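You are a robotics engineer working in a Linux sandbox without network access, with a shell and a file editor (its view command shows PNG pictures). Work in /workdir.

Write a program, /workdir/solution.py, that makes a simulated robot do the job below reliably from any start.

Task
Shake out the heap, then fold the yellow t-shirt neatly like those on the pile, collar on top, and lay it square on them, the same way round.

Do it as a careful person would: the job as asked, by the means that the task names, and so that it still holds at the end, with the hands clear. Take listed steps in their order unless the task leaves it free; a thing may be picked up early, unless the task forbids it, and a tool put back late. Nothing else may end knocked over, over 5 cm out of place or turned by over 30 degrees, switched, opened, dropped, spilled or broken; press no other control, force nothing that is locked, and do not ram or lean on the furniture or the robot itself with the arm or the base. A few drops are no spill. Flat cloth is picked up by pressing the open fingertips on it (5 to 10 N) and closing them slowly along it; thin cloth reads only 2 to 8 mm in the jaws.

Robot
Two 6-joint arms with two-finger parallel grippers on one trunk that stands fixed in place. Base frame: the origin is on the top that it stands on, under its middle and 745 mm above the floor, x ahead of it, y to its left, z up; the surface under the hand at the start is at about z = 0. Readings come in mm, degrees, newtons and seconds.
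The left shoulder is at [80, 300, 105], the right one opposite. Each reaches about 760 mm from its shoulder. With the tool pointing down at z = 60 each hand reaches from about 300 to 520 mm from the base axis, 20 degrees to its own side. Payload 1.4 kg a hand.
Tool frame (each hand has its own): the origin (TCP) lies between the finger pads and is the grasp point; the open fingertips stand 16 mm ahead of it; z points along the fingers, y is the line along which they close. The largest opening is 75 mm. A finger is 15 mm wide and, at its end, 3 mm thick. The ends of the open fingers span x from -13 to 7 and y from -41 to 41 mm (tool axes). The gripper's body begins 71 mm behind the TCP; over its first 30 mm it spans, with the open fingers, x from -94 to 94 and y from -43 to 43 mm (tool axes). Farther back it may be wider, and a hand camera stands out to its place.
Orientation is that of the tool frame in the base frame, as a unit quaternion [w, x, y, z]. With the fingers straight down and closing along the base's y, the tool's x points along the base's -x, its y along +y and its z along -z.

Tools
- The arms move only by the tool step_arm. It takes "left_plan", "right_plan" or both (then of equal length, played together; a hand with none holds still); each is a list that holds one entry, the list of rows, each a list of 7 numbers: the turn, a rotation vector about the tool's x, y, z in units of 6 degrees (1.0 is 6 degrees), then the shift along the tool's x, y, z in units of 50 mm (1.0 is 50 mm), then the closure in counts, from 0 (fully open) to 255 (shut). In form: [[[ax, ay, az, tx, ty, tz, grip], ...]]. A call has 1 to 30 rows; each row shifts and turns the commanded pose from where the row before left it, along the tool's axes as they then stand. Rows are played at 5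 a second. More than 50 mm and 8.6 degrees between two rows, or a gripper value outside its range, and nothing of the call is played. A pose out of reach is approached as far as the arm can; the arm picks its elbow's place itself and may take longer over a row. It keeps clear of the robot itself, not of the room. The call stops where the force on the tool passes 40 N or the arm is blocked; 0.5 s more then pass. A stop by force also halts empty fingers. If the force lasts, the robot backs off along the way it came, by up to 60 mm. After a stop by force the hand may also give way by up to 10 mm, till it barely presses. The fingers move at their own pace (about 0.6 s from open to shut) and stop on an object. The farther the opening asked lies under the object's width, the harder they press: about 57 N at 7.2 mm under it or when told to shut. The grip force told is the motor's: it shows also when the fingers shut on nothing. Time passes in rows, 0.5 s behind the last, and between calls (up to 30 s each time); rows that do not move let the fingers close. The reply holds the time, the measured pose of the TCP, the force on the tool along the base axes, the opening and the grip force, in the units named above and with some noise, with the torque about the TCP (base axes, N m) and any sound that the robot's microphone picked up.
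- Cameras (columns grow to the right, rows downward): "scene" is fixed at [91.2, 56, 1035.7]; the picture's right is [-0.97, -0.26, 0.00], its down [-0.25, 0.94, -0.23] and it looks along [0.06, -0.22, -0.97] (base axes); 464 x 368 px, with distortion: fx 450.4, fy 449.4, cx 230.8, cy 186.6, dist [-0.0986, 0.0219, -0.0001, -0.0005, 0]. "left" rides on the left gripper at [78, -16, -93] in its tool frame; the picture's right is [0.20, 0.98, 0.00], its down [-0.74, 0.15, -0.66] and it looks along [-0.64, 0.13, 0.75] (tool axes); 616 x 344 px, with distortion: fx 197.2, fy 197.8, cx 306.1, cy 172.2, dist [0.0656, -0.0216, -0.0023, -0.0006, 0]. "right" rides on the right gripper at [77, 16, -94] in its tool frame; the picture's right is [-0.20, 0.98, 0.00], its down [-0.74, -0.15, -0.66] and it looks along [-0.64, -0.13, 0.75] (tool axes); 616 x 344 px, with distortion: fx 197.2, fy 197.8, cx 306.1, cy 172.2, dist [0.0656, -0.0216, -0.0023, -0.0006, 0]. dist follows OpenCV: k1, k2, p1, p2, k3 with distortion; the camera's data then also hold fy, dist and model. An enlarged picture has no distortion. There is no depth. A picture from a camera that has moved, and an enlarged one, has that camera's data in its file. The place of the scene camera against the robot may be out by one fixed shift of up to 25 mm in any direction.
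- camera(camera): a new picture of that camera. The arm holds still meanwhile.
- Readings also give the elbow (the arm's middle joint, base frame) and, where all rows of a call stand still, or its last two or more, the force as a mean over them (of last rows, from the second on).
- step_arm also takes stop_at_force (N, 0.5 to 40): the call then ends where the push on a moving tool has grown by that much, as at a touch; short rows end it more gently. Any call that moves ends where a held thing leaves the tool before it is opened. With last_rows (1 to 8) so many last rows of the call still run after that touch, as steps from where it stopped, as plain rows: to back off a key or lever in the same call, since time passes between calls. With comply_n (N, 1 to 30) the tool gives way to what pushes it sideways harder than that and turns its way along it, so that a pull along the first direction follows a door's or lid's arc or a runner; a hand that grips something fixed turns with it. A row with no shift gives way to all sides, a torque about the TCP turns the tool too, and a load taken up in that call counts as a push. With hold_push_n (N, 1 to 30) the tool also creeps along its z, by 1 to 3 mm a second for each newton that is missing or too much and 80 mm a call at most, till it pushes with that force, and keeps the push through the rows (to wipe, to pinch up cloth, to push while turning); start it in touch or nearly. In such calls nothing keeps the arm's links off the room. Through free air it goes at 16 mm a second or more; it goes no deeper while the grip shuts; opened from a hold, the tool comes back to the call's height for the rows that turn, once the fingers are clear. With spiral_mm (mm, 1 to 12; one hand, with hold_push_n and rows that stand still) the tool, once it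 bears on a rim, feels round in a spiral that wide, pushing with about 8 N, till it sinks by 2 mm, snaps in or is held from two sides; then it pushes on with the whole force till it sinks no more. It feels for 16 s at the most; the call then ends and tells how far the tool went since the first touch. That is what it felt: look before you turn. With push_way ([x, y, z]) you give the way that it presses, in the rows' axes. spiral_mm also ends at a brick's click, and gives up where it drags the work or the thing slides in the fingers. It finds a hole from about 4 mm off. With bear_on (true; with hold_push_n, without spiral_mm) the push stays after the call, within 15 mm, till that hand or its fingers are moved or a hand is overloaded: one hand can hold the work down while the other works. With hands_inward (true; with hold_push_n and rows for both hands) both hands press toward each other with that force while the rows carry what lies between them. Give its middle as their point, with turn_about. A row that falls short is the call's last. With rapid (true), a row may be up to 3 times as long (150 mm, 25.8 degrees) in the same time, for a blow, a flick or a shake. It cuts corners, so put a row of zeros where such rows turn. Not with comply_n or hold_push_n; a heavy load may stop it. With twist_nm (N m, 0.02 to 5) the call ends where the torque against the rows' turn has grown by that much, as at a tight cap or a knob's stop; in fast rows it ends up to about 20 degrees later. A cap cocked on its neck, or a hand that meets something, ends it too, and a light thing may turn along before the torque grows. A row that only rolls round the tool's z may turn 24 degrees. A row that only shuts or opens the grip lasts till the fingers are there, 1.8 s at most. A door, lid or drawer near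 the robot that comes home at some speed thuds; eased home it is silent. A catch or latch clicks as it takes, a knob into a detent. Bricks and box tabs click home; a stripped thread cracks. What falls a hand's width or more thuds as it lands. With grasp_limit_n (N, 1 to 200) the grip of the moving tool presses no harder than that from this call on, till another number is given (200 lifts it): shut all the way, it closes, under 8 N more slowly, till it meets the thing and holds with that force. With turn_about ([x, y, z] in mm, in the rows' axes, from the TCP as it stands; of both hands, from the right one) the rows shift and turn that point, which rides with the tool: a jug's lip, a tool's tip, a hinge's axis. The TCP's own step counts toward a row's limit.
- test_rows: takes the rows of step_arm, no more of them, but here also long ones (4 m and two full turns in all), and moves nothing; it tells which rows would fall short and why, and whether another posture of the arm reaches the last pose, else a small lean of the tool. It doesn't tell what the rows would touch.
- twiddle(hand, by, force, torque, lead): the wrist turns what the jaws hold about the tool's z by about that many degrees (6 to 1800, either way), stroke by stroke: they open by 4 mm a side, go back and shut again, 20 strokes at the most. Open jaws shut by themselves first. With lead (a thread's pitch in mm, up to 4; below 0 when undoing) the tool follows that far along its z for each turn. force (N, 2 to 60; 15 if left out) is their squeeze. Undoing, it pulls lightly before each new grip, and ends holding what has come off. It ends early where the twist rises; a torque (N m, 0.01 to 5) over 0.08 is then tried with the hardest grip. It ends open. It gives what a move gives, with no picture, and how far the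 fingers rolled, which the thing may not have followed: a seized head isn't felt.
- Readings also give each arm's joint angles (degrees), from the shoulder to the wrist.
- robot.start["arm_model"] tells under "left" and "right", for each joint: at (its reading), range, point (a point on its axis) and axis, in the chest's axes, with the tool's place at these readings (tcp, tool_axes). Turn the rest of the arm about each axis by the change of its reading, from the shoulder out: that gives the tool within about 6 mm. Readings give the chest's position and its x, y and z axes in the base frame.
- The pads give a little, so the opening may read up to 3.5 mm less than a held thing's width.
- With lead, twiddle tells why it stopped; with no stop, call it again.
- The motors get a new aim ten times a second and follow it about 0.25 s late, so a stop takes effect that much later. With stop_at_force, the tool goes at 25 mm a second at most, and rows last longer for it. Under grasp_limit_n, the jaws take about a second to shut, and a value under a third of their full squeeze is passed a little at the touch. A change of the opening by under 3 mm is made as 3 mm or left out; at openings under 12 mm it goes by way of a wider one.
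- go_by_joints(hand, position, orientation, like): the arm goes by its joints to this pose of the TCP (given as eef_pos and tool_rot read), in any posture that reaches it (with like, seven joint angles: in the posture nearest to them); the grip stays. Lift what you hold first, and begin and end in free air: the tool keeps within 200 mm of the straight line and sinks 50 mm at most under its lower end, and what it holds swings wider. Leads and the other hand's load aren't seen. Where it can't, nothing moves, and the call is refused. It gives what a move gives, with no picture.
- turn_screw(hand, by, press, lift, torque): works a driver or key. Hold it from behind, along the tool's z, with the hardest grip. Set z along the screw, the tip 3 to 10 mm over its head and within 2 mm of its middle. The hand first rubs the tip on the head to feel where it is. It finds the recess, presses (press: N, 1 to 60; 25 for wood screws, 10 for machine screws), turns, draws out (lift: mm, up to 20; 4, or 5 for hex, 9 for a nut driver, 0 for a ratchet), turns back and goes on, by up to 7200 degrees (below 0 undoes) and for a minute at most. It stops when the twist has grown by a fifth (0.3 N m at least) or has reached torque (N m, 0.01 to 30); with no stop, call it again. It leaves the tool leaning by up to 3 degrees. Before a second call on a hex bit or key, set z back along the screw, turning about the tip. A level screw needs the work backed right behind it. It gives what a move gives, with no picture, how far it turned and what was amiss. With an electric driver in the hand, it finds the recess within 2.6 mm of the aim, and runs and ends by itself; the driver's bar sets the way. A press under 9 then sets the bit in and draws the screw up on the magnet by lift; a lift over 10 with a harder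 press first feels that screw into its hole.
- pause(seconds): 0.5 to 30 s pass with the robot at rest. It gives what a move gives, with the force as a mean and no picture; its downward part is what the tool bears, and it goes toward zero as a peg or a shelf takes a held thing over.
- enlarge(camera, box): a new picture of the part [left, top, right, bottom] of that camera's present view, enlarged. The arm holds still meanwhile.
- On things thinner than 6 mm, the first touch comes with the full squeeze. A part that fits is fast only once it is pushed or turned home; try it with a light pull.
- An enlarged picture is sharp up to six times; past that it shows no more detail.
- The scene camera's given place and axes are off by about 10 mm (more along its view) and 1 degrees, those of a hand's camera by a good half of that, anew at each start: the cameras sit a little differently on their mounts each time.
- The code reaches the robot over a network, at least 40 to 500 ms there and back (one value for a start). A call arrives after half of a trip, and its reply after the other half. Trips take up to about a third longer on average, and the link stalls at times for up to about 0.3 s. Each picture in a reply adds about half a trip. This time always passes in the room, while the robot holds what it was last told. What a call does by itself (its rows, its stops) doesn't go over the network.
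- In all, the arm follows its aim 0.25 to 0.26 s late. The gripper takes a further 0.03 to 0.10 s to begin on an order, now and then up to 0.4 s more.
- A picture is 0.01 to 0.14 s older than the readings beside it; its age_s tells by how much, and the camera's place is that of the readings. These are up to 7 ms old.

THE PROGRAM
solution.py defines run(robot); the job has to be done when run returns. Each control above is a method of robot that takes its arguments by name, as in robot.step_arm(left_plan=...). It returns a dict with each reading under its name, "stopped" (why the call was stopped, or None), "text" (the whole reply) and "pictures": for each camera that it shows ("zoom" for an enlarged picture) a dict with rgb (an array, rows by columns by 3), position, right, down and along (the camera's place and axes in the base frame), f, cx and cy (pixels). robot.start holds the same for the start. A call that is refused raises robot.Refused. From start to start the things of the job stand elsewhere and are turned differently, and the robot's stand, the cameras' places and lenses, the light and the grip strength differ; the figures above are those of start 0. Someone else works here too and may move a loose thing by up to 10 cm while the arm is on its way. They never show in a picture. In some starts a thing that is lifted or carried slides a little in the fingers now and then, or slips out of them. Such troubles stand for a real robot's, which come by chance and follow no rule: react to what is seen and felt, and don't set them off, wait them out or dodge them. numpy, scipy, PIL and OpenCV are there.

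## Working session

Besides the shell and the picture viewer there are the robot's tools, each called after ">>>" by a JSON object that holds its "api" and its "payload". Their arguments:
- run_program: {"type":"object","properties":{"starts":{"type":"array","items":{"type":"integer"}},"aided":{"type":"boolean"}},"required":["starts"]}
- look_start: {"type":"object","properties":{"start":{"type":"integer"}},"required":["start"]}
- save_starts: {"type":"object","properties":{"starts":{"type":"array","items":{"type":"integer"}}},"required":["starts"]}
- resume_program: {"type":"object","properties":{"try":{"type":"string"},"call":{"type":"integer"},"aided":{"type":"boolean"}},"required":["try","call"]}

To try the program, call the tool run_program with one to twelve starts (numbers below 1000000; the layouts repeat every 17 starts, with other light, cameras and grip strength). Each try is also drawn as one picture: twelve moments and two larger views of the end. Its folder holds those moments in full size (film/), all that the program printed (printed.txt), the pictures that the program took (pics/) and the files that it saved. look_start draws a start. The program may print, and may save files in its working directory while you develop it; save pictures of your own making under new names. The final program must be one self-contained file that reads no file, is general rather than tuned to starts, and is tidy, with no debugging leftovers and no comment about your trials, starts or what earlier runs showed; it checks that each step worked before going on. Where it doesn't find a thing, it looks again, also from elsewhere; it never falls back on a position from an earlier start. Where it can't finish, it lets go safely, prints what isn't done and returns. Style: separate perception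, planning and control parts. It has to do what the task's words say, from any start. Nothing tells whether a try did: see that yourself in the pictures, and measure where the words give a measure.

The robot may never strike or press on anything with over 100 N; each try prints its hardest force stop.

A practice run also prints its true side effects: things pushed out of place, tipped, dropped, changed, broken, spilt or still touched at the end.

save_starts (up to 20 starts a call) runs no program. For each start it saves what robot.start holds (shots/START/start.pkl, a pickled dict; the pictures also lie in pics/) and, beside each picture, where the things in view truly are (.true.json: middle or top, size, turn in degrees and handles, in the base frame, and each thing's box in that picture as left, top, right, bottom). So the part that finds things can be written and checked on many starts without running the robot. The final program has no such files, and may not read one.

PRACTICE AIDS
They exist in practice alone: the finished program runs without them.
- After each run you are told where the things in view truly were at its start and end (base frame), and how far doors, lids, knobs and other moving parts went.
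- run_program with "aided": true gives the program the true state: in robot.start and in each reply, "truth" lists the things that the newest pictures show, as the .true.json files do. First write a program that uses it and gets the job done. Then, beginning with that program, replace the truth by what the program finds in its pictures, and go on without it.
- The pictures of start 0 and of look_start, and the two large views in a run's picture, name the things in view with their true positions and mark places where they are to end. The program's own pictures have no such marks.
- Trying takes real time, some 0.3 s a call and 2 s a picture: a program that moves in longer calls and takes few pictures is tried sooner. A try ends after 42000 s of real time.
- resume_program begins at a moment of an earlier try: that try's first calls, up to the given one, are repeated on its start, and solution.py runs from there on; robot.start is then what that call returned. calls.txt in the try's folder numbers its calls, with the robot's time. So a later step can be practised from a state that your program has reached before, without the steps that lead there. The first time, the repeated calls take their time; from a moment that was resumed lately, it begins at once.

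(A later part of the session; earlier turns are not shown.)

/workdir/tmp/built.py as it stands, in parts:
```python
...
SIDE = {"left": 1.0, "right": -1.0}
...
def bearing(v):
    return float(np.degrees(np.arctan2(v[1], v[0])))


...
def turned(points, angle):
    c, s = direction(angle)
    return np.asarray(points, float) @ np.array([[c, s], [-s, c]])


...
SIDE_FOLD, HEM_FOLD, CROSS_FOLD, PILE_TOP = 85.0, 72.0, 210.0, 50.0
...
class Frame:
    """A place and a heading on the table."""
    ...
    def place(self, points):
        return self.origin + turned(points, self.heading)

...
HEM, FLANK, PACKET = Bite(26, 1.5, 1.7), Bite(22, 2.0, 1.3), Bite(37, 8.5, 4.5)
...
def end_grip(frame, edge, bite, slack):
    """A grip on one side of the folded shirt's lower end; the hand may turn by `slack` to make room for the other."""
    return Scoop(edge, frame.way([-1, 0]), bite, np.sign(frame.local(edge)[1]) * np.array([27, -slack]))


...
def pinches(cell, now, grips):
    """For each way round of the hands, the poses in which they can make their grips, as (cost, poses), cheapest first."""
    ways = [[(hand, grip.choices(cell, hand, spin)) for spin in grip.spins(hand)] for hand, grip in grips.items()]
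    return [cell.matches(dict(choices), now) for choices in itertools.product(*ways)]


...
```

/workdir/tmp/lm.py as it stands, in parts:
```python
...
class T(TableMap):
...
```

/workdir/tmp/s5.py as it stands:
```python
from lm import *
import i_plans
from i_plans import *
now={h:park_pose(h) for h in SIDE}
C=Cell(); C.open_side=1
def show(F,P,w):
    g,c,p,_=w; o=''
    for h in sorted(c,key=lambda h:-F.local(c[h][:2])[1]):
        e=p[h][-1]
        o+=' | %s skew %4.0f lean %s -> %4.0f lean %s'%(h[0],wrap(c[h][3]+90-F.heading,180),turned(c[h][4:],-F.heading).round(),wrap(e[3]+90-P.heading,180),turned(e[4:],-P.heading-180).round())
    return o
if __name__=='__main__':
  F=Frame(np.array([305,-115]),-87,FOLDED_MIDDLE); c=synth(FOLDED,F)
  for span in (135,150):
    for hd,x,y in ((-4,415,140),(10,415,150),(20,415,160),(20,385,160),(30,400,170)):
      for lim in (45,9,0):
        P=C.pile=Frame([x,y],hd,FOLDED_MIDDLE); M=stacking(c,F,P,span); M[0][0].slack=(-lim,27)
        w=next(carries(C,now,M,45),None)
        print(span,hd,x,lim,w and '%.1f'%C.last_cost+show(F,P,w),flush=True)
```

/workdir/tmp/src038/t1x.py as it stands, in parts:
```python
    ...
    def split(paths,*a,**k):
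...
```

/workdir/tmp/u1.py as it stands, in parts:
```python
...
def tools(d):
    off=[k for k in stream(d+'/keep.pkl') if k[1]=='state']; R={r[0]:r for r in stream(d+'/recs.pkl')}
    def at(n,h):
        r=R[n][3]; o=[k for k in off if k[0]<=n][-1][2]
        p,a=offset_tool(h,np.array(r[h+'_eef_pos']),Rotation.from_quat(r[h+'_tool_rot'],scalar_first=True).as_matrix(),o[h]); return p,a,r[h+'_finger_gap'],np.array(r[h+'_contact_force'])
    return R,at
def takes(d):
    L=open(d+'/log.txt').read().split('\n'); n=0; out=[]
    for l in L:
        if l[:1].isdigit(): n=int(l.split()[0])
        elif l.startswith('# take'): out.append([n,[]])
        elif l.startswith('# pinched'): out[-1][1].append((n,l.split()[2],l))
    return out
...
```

View /workdir/tmp/a.png

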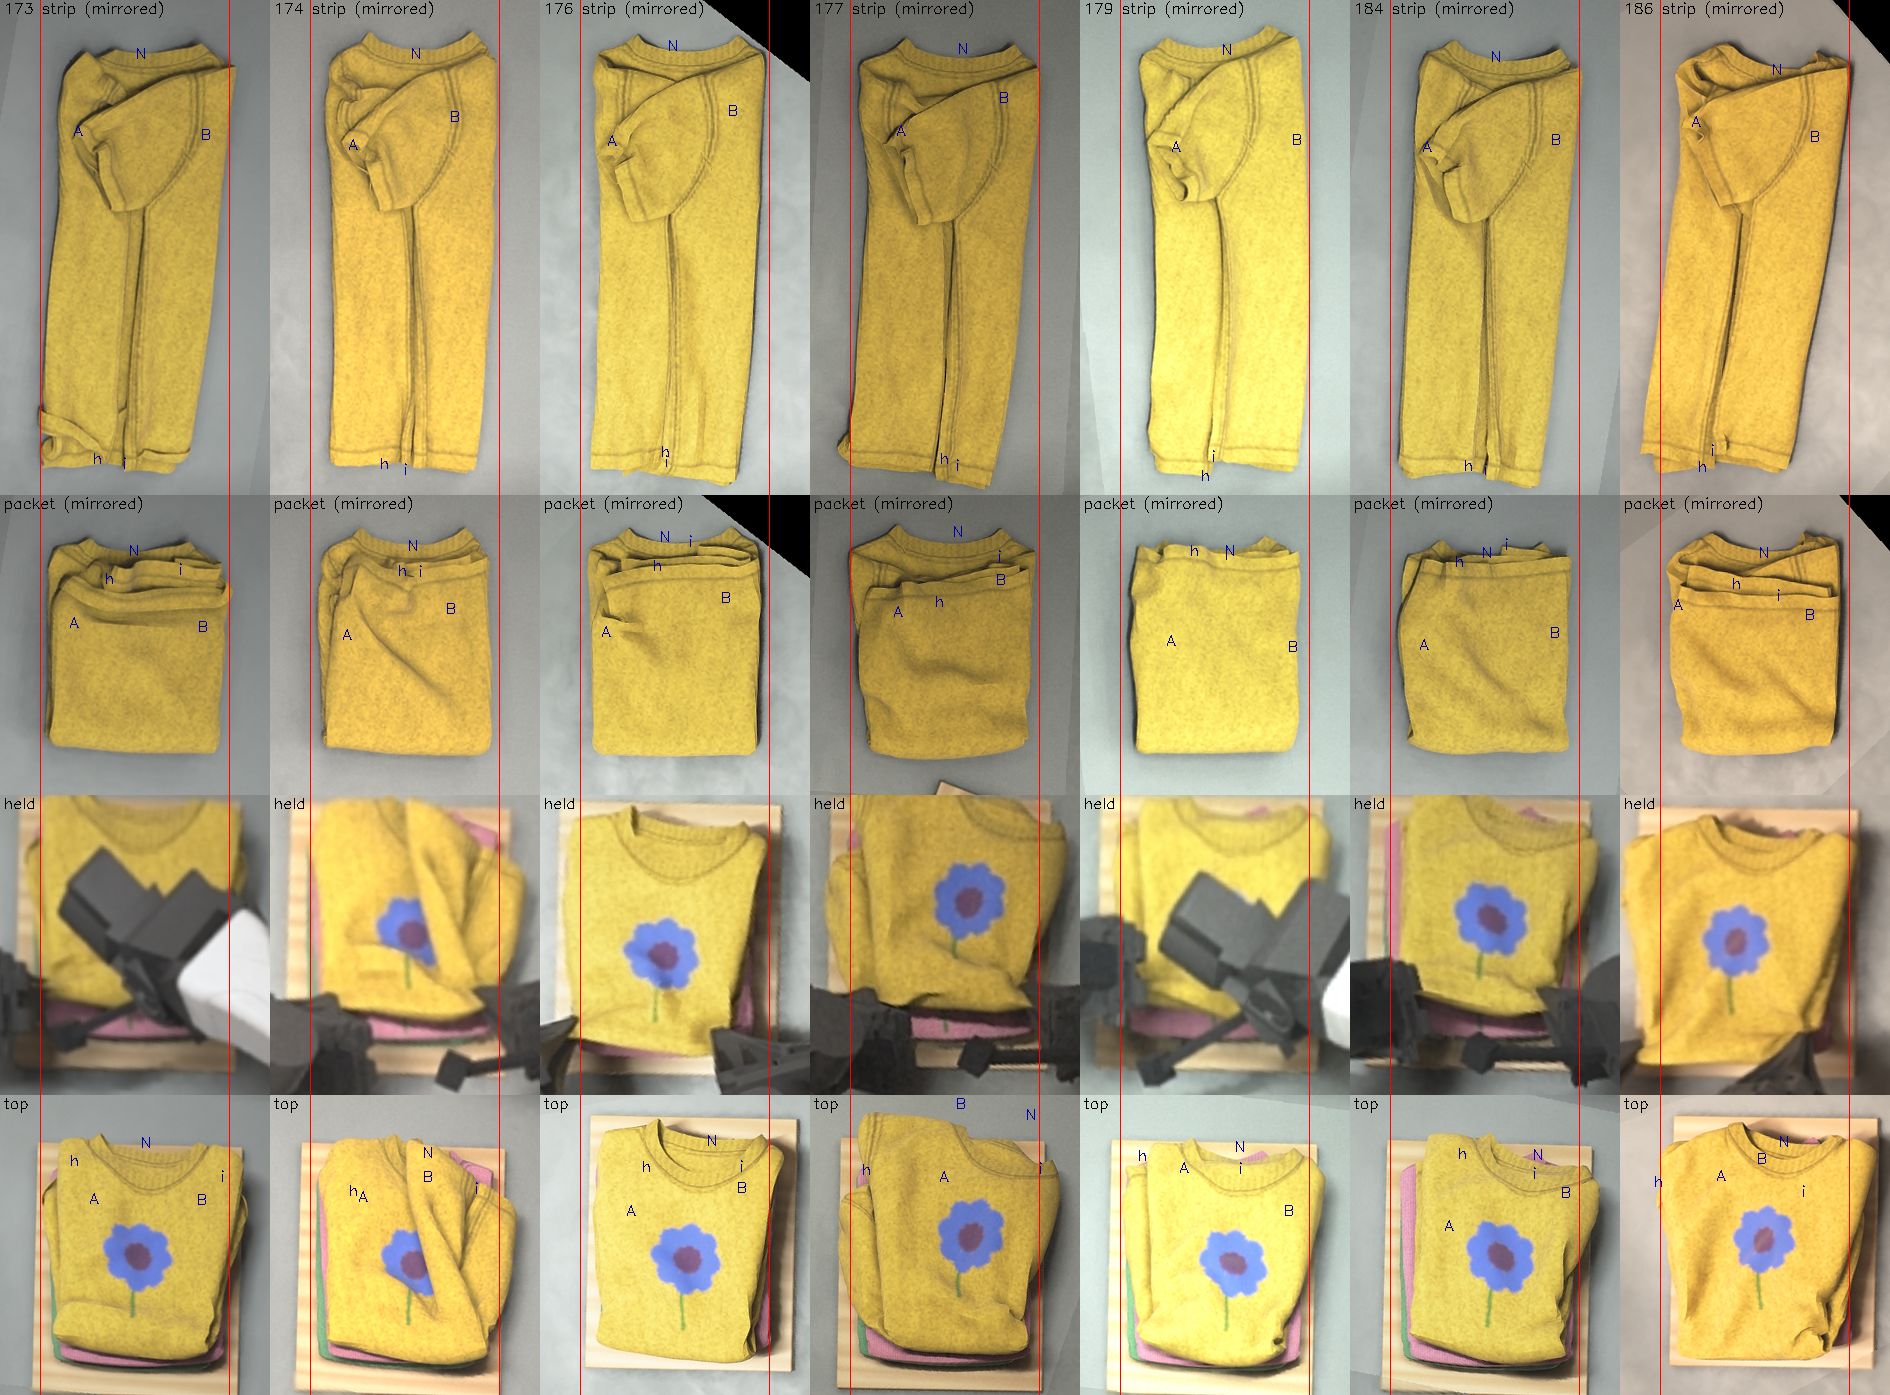

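```bash
cd /workdir/tmp; cat > u4.py <<'E'
# u4.py RUN starts : the commanded rows of the last T1 carry, relative to the line between the hands
from u1 import *
for s in sys.argv[2].split(','):
    run=sys.argv[1]
    if '/' in s: run,s=s.split('/')
    d=f'/workdir/runs/{run}_start{s}'; R,at=tools(d); T=[t for t in takes(d) if t[1] and ' Scoop 48' in t[1][0][2]][-1]; n=T[1][-1][0]
    ns=[k for k in range(n+1,n+12) if R[k][1]=='step_arm' and 'left_plan' in R[k][2] and 'right_plan' in R[k][2] and R[k][2]['left_plan'][0][-1][6]==255]
    P={h:[at(n,h)[:2]] for h in SIDE}
    for k in ns:
        for h in SIDE:
            for w in np.array(R[k][2][h+'_plan'][0]):
                p,a=P[h][-1]; P[h].append((p+a@w[3:6]*50,a@Rotation.from_rotvec(w[:3]*6,degrees=True).as_matrix()))
    print('==',run,s,len(P['left']),'rows; end',[(at(ns[-1],h)[0]-P[h][-1][0]).round() for h in SIDE],[at(ns[-1],h)[2] for h in SIDE])
    if len(sys.argv)>3: step=int(sys.argv[3])
    else: step=3
    for i in list(range(0,len(P['left'])-1,step))+[-1]:
        tips={h:P[h][i][0]+16*P[h][i][1][:,2] for h in SIDE}; e=tips['left']-tips['right']; span=np.linalg.norm(e); e/=span; nrm=np.cross(e,[0,0,1]); o=''
        for h in SIDE:
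            a=P[h][i][1]; y=a[:,1]*np.sign(a[:,1]@nrm+1e-9); 
            o+=' | %s twist %4.0f cant %4.0f tilt %4.0f'%(h[0],np.degrees(np.arcsin(y@e)),np.degrees(np.arcsin(a[:,2]@nrm)),np.degrees(np.arcsin(a[:,2]@e)))
        print('%3d'%i,((tips['left']+tips['right'])/2).round(),'hd %4.0f span %3.0f'%(bearing(nrm[:2]),span),o)
E
python u4.py 038 174,176,173
```

```text
== 038 174 34 rows; end [array([ 6.,  2., 18.]), array([-1.,  1., -1.])] [5.2, 5.5]
  0 [307. -45.   2.] hd   93 span 124  | l twist    4 cant   -6 tilt  -51 | r twist   -9 cant  -15 tilt   -4
  3 [306. -58.  58.] hd   96 span 115  | l twist   -2 cant  -12 tilt  -53 | r twist   -9 cant   13 tilt   -2
  6 [306. -74. 103.] hd   99 span 124  | l twist   -3 cant  -12 tilt  -47 | r twist   -7 cant   49 tilt   -6
  9 [310. -92. 166.] hd  100 span 138  | l twist   -5 cant  -14 tilt  -43 | r twist   10 cant   65 tilt  -24
 12 [ 312. -111.  265.] hd   97 span 147  | l twist   -5 cant  -20 tilt  -39 | r twist   28 cant   52 tilt  -37
 15 [368. -26. 262.] hd   76 span 149  | l twist    3 cant    2 tilt  -42 | r twist    4 cant   85 tilt    1
 18 [424.  54. 256.] hd   56 span 156  | l twist    6 cant   15 tilt  -37 | r twist  -18 cant   61 tilt   26
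 21 [484. 133. 251.] hd   41 span 163  | l twist    2 cant   17 tilt  -36 | r twist  -16 cant   53 tilt   27
 24 [546. 212. 250.] hd   27 span 163  | l twist   -3 cant   19 tilt  -38 | r twist  -15 cant   58 tilt   20
 27 [512. 200. 180.] hd   26 span 154  | l twist   -1 cant   24 tilt  -36 | r twist   -9 cant   43 tilt   26
 30 [421. 173. 119.] hd   25 span 143  | l twist   -3 cant   29 tilt  -33 | r twist   -9 cant   44 tilt   29
 -1 [344. 148.  62.] hd   24 span 136  | l twist   -3 cant   35 tilt  -31 | r twist    0 cant   44 tilt   21
== 038 176 33 rows; end [array([-2., -0., -5.]), array([-1.,  5.,  3.])] [6.8, 5.9]
  0 [318. -52.   5.] hd   96 span 120  | l twist   -2 cant  -12 tilt  -49 | r twist  -14 cant  -15 tilt   -3
  3 [315. -70.  60.] hd  102 span 110  | l twist  -10 cant  -19 tilt  -49 | r twist  -18 cant   15 tilt   -2
  6 [316. -92. 118.] hd  106 span 122  | l twist  -11 cant  -19 tilt  -43 | r twist  -19 cant   56 tilt   -5
  9 [ 326. -109.  188.] hd  104 span 145  | l twist  -10 cant  -21 tilt  -40 | r twist   -0 cant   65 tilt  -25
 12 [348. -99. 266.] hd   94 span 146  | l twist   -7 cant  -16 tilt  -42 | r twist   -5 cant   65 tilt  -23
 15 [399. -12. 265.] hd   75 span 135  | l twist    1 cant    3 tilt  -44 | r twist  -25 cant   81 tilt    8
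 18 [449.  71. 263.] hd   52 span 125  | l twist    8 cant   12 tilt  -46 | r twist  -23 cant   50 tilt   35
 21 [504. 153. 262.] hd   32 span 131  | l twist   12 cant   19 tilt  -44 | r twist  -16 cant   46 tilt   33
 24 [539. 208. 238.] hd   18 span 136  | l twist   15 cant   25 tilt  -42 | r twist   -9 cant   45 tilt   31
 27 [478. 184. 176.] hd   17 span 132  | l twist   17 cant   29 tilt  -41 | r twist   -5 cant   39 tilt   35
 30 [386. 145. 107.] hd   17 span 131  | l twist   19 cant   34 tilt  -40 | r twist    1 cant   44 tilt   28
 -1 [339. 124.  74.] hd   16 span 132  | l twist   21 cant   36 tilt  -39 | r twist    6 cant   40 tilt   20
== 038 173 34 rows; end [array([7., 6., 5.]), array([ 7.,  2., -3.])] [4.2, 4.2]
  0 [316. -46.   2.] hd   92 span 135  | l twist    8 cant   -4 tilt  -50 | r twist   -4 cant  -15 tilt   -6
  3 [313. -58.  60.] hd   95 span 131  | l twist    5 cant   -5 tilt  -47 | r twist   -5 cant   14 tilt    1
  6 [312. -74. 108.] hd   97 span 138  | l twist    2 cant   -6 tilt  -45 | r twist   -5 cant   52 tilt   -1
  9 [311. -91. 164.] hd   97 span 145  | l twist    1 cant   -6 tilt  -44 | r twist   10 cant   70 tilt  -17
 12 [ 309. -111.  263.] hd   96 span 146  | l twist   -6 cant  -18 tilt  -42 | r twist   23 cant   65 tilt  -24
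 15 [361. -29. 261.] hd   74 span 144  | l twist    1 cant    2 tilt  -44 | r twist    3 cant   80 tilt    6
 18 [413.  50. 260.] hd   54 span 143  | l twist    1 cant    5 tilt  -45 | r twist  -21 cant   57 tilt   32
 21 [468. 128. 258.] hd   35 span 144  | l twist   -1 cant    8 tilt  -47 | r twist  -14 cant   42 tilt   44
 24 [526. 207. 257.] hd   17 span 148  | l twist   -1 cant   12 tilt  -51 | r twist   -4 cant   49 tilt   31
 27 [502. 195. 191.] hd   17 span 151  | l twist   -2 cant   12 tilt  -53 | r twist   16 cant   48 tilt    4
 30 [402. 165. 127.] hd   14 span 146  | l twist   -1 cant   16 tilt  -53 | r twist   25 cant   30 tilt   -4
 -1 [324. 142.  69.] hd   14 span 142  | l twist   -2 cant   18 tilt  -52 | r twist   30 cant   28 tilt  -15
```

```bash
cd /workdir/tmp; python u4.py 038 178,181; python q1.py 038 172,178,181,185,037/153,037/154,037/165 1.0
```

```text
== 038 178 26 rows; end [array([-2., -4., -7.]), array([ 0.,  2., -2.])] [5.3, 7.0]
  0 [404.  -8.   2.] hd   12 span 123  | l twist  -11 cant    1 tilt  -43 | r twist    0 cant   16 tilt   11
  3 [427. -11.  77.] hd   15 span 119  | l twist   -2 cant    3 tilt  -75 | r twist   -3 cant   17 tilt    5
  6 [466.  -7. 180.] hd   10 span 136  | l twist    3 cant    2 tilt  -81 | r twist    0 cant   20 tilt    4
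  9 [456. -33. 262.] hd    8 span 141  | l twist   -2 cant   -1 tilt  -72 | r twist   -0 cant   29 tilt    7
 12 [ 372. -121.  261.] hd    7 span 140  | l twist  -11 cant   -4 tilt  -65 | r twist    3 cant   28 tilt   -2
 15 [ 289. -208.  261.] hd    6 span 137  | l twist  -17 cant   -3 tilt  -57 | r twist    6 cant   30 tilt   -6
 18 [ 265. -236.  209.] hd    5 span 133  | l twist  -15 cant   -3 tilt  -67 | r twist    5 cant   24 tilt   -8
 21 [ 358. -220.  157.] hd    4 span 135  | l twist   -5 cant   -4 tilt  -85 | r twist    2 cant   18 tilt   -5
 24 [ 450. -205.   94.] hd    4 span 136  | l twist    6 cant   -6 tilt  -74 | r twist   -1 cant   19 tilt   -4
 -1 [ 475. -201.   79.] hd    4 span 136  | l twist    6 cant   -6 tilt  -74 | r twist   -2 cant   19 tilt   -4
== 038 181 26 rows; end [array([ 12.,   6., -26.]), array([-13.,   2., -11.])] [5.4, 6.7]
  0 [386. -30.   4.] hd   -9 span 123  | l twist   -4 cant    9 tilt  -42 | r twist    7 cant   14 tilt   13
  3 [411. -38.  78.] hd   -9 span 112  | l twist    6 cant   12 tilt  -72 | r twist    5 cant   14 tilt   10
  6 [447. -43. 187.] hd   -8 span 124  | l twist   18 cant   14 tilt  -71 | r twist    1 cant   15 tilt    8
  9 [433. -69. 274.] hd   -4 span 132  | l twist   21 cant    9 tilt  -58 | r twist   -7 cant   27 tilt    8
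 12 [ 351. -147.  275.] hd    1 span 142  | l twist   19 cant    7 tilt  -56 | r twist  -14 cant   28 tilt    7
 15 [ 270. -226.  276.] hd    6 span 154  | l twist   17 cant    4 tilt  -54 | r twist  -18 cant   36 tilt    0
 18 [ 247. -255.  225.] hd    7 span 154  | l twist   16 cant    7 tilt  -66 | r twist  -23 cant   33 tilt    1
 21 [ 340. -265.  171.] hd    6 span 142  | l twist   14 cant   13 tilt  -76 | r twist  -29 cant   18 tilt    9
 24 [ 432. -273.  107.] hd    7 span 133  | l twist    3 cant   16 tilt  -64 | r twist  -35 cant   18 tilt   12
 -1 [ 457. -276.   92.] hd    7 span 130  | l twist    4 cant   16 tilt  -64 | r twist  -36 cant   18 tilt   12
```

View /workdir/tmp/a.png

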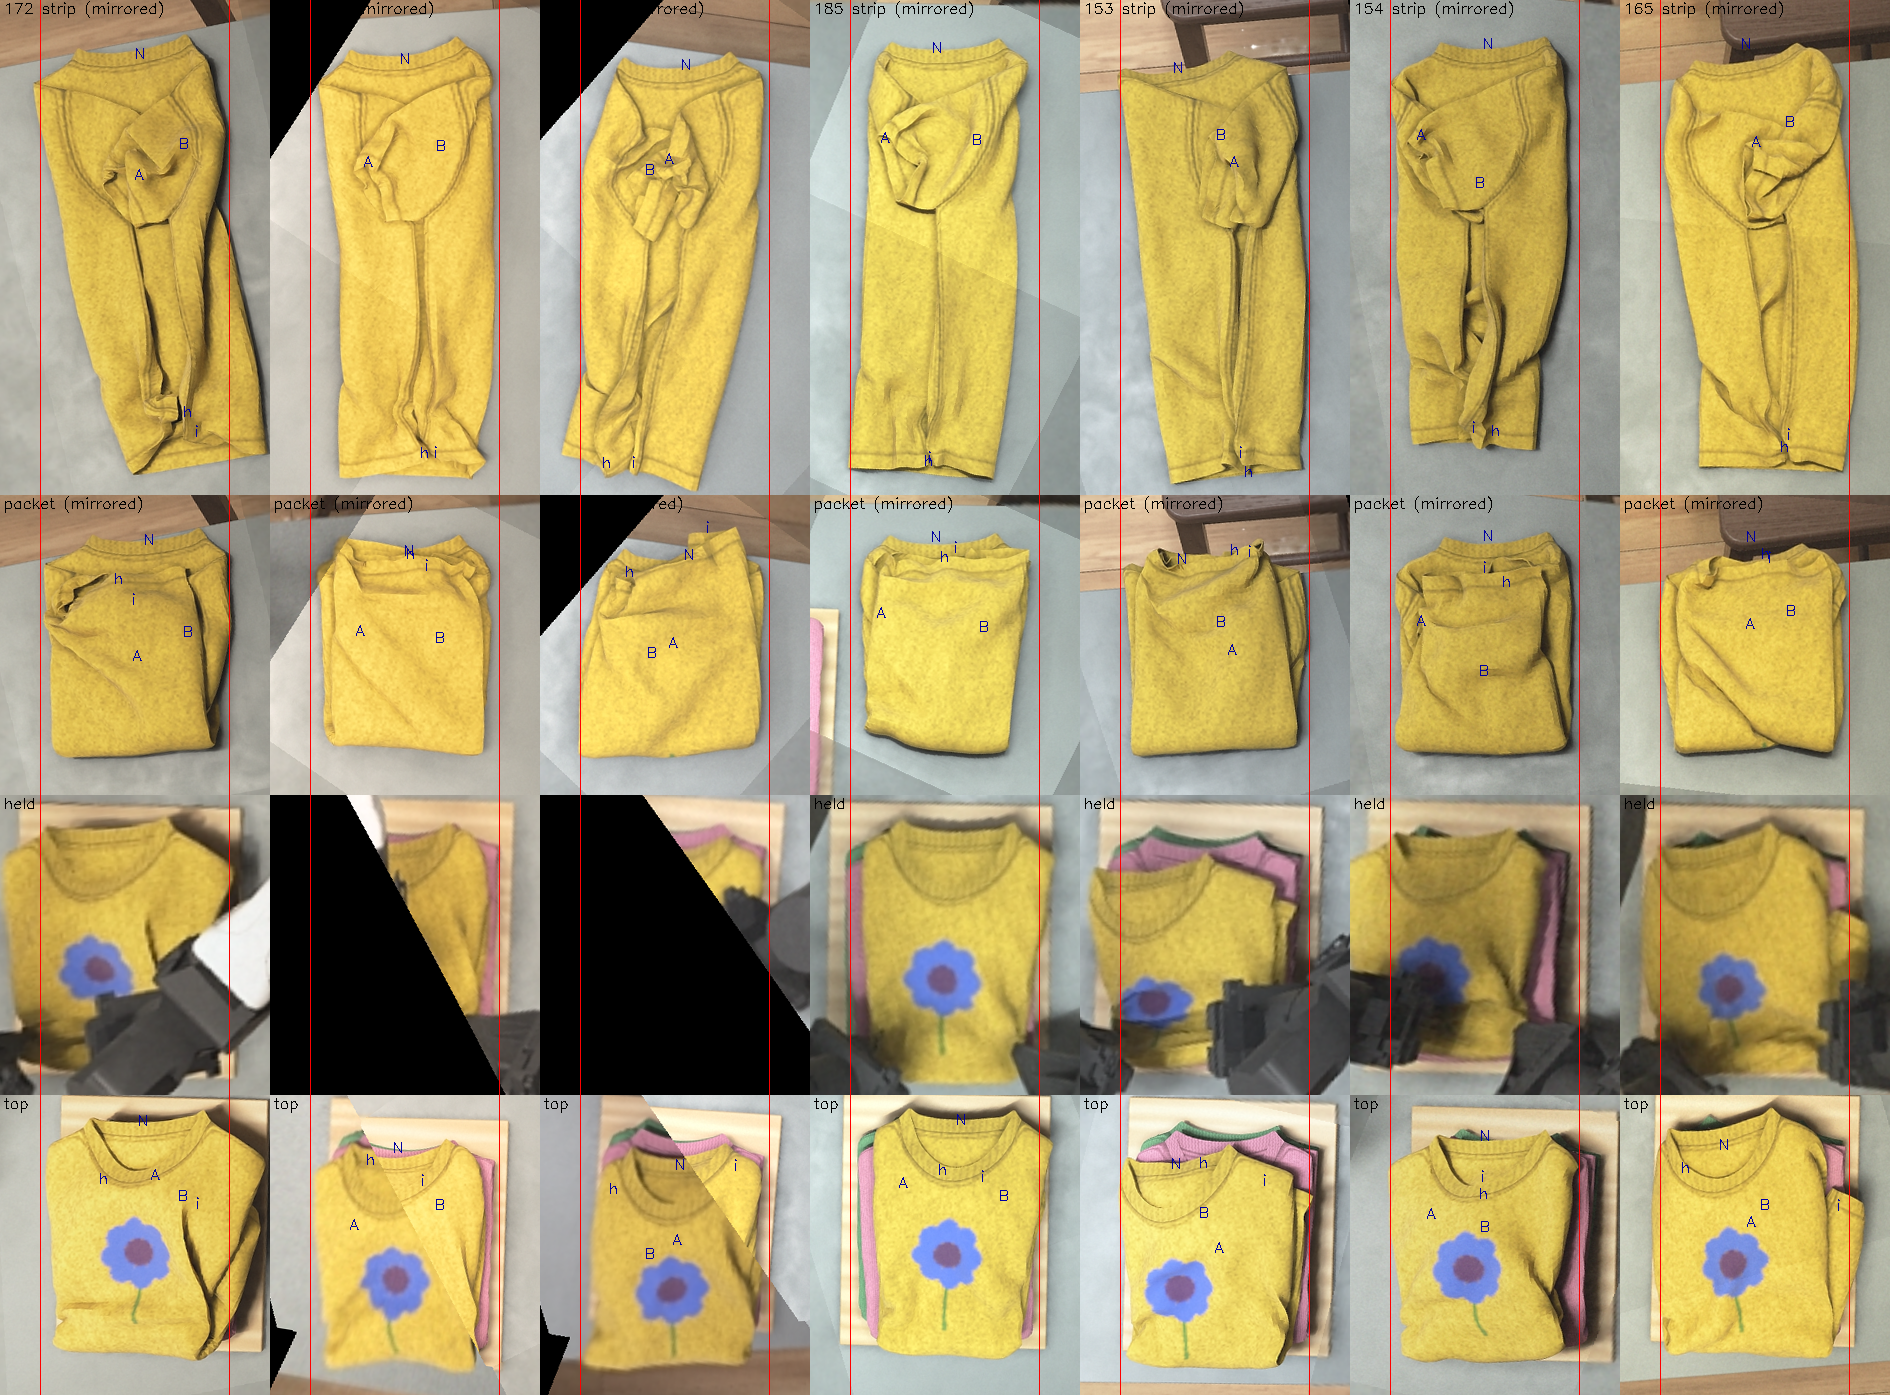

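```bash
cd /workdir
cd tmp; cat > u5.py <<'E'
from s5 import *
C.pile=None
def best(F,span,slack=9):
    G=[end_grip(F,F.place([CROSS_FOLD,v]),PACKET,slack) for v in (-span/2,span/2)]
    for g in G: g.slack=(-slack,slack)
    f=[m[0] for m in pinches(C,now,dict(left=G[0],right=G[1])) if m]
    if not f: return '     -      '
    c,p=min(f,key=lambda m:m[0]); return '%4.1f %3.0f %3.0f'%(c,*[turned(p[h][4:],-F.heading)[1] for h in SIDE])
for hd in (-88,-100,-112):
  for y in (-10,-50,-90):
    for x in (290,310,330):
        F=Frame([x,y],hd,[CROSS_FOLD,0]); print(hd,y,x,' | '.join(best(F,s,k) for s,k in ((135,9),(120,9),(120,0),(110,9),(110,0))),flush=True)
E
python u5.py
```

```text
-88 -10 290      -       |      -       |      -       |      -       |      -      
-88 -10 310  6.9  46   2 |      -       |      -       |      -       |      -      
-88 -10 330      -       |      -       |      -       |      -       |      -      
-88 -50 290  5.6  46   2 |  7.0  46  -6 |      -       |      -       |      -      
-88 -50 310  6.4  46   2 |  7.0  46  -6 |      -       |      -       |      -      
-88 -50 330  6.9  46   2 |      -       |      -       |      -       |      -      
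-88 -90 290  5.5  33 -14 |  7.0  41 -14 |      -       |      -       |      -      
-88 -90 310  6.7  41  -6 |      -       |      -       |      -       |      -      
-88 -90 330      -       |      -       |      -       |      -       |      -      
-100 -10 290      -       |      -       |      -       |      -       |      -      
-100 -10 310      -       |      -       |      -       |      -       |      -      
-100 -10 330  7.2  46   2 |      -       |      -       |      -       |      -      
-100 -50 290      -       |      -       |      -       |      -       |      -      
-100 -50 310      -       |  6.9  46  -6 |      -       |      -       |      -      
-100 -50 330  6.8  46   2 |  7.5  46  -6 |      -       |      -       |      -      
-100 -90 290  4.0  38 -14 |  6.1  46  -6 |  6.7  44 -12 |  6.8  46 -14 |      -      
-100 -90 310  5.6  38 -14 |  6.8  46  -6 |  7.3  44 -12 |  7.0  46 -14 |      -      
-100 -90 330  5.5  46   2 |  6.9  46  -6 |      -       |      -       |      -      
-112 -10 290      -       |  8.1  33 -22 |      -       |  9.2  41 -22 |      -      
-112 -10 310  5.5  33 -14 |  7.5  41 -14 |      -       |  7.5  44 -14 |      -      
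-112 -10 330  6.8  46   2 |  7.6  46  -6 |      -       |  9.5  46 -14 |      -      
-112 -50 290  9.4  25 -22 |      -       |      -       |      -       |      -      
-112 -50 310  5.3  33 -14 |  7.0  41 -14 |      -       |  6.9  44 -14 |      -      
-112 -50 330  6.2  46  -6 |  6.9  46  -6 |      -       |  9.5  46 -14 |      -      
-112 -90 290  5.6  25 -22 |      -       |      -       |      -       |      -      
-112 -90 310  4.2  36 -14 |  6.2  46  -6 |  6.6  44 -12 |  6.7  46 -14 |      -      
-112 -90 330  5.3  38 -14 |  6.7  46 -14 |  7.7  44 -12 |  6.9  46 -14 |      -      
```

```bash
cd /workdir; wc -l src/*.py
```

```text
    65 src/a_head.py
   177 src/b_sight.py
   342 src/c_reach.py
    41 src/ctl0.py
   157 src/d_calib.py
    89 src/dev.py
   121 src/e_arms.py
   191 src/f_station.py
   140 src/g_shirt.py
   236 src/h_moves.py
   595 src/i_plans.py
   309 src/j_job.py
    30 src/kin.py
    15 src/resume.py
    28 src/t1x.py
    38 src/x_ops.py
  2574 total
```

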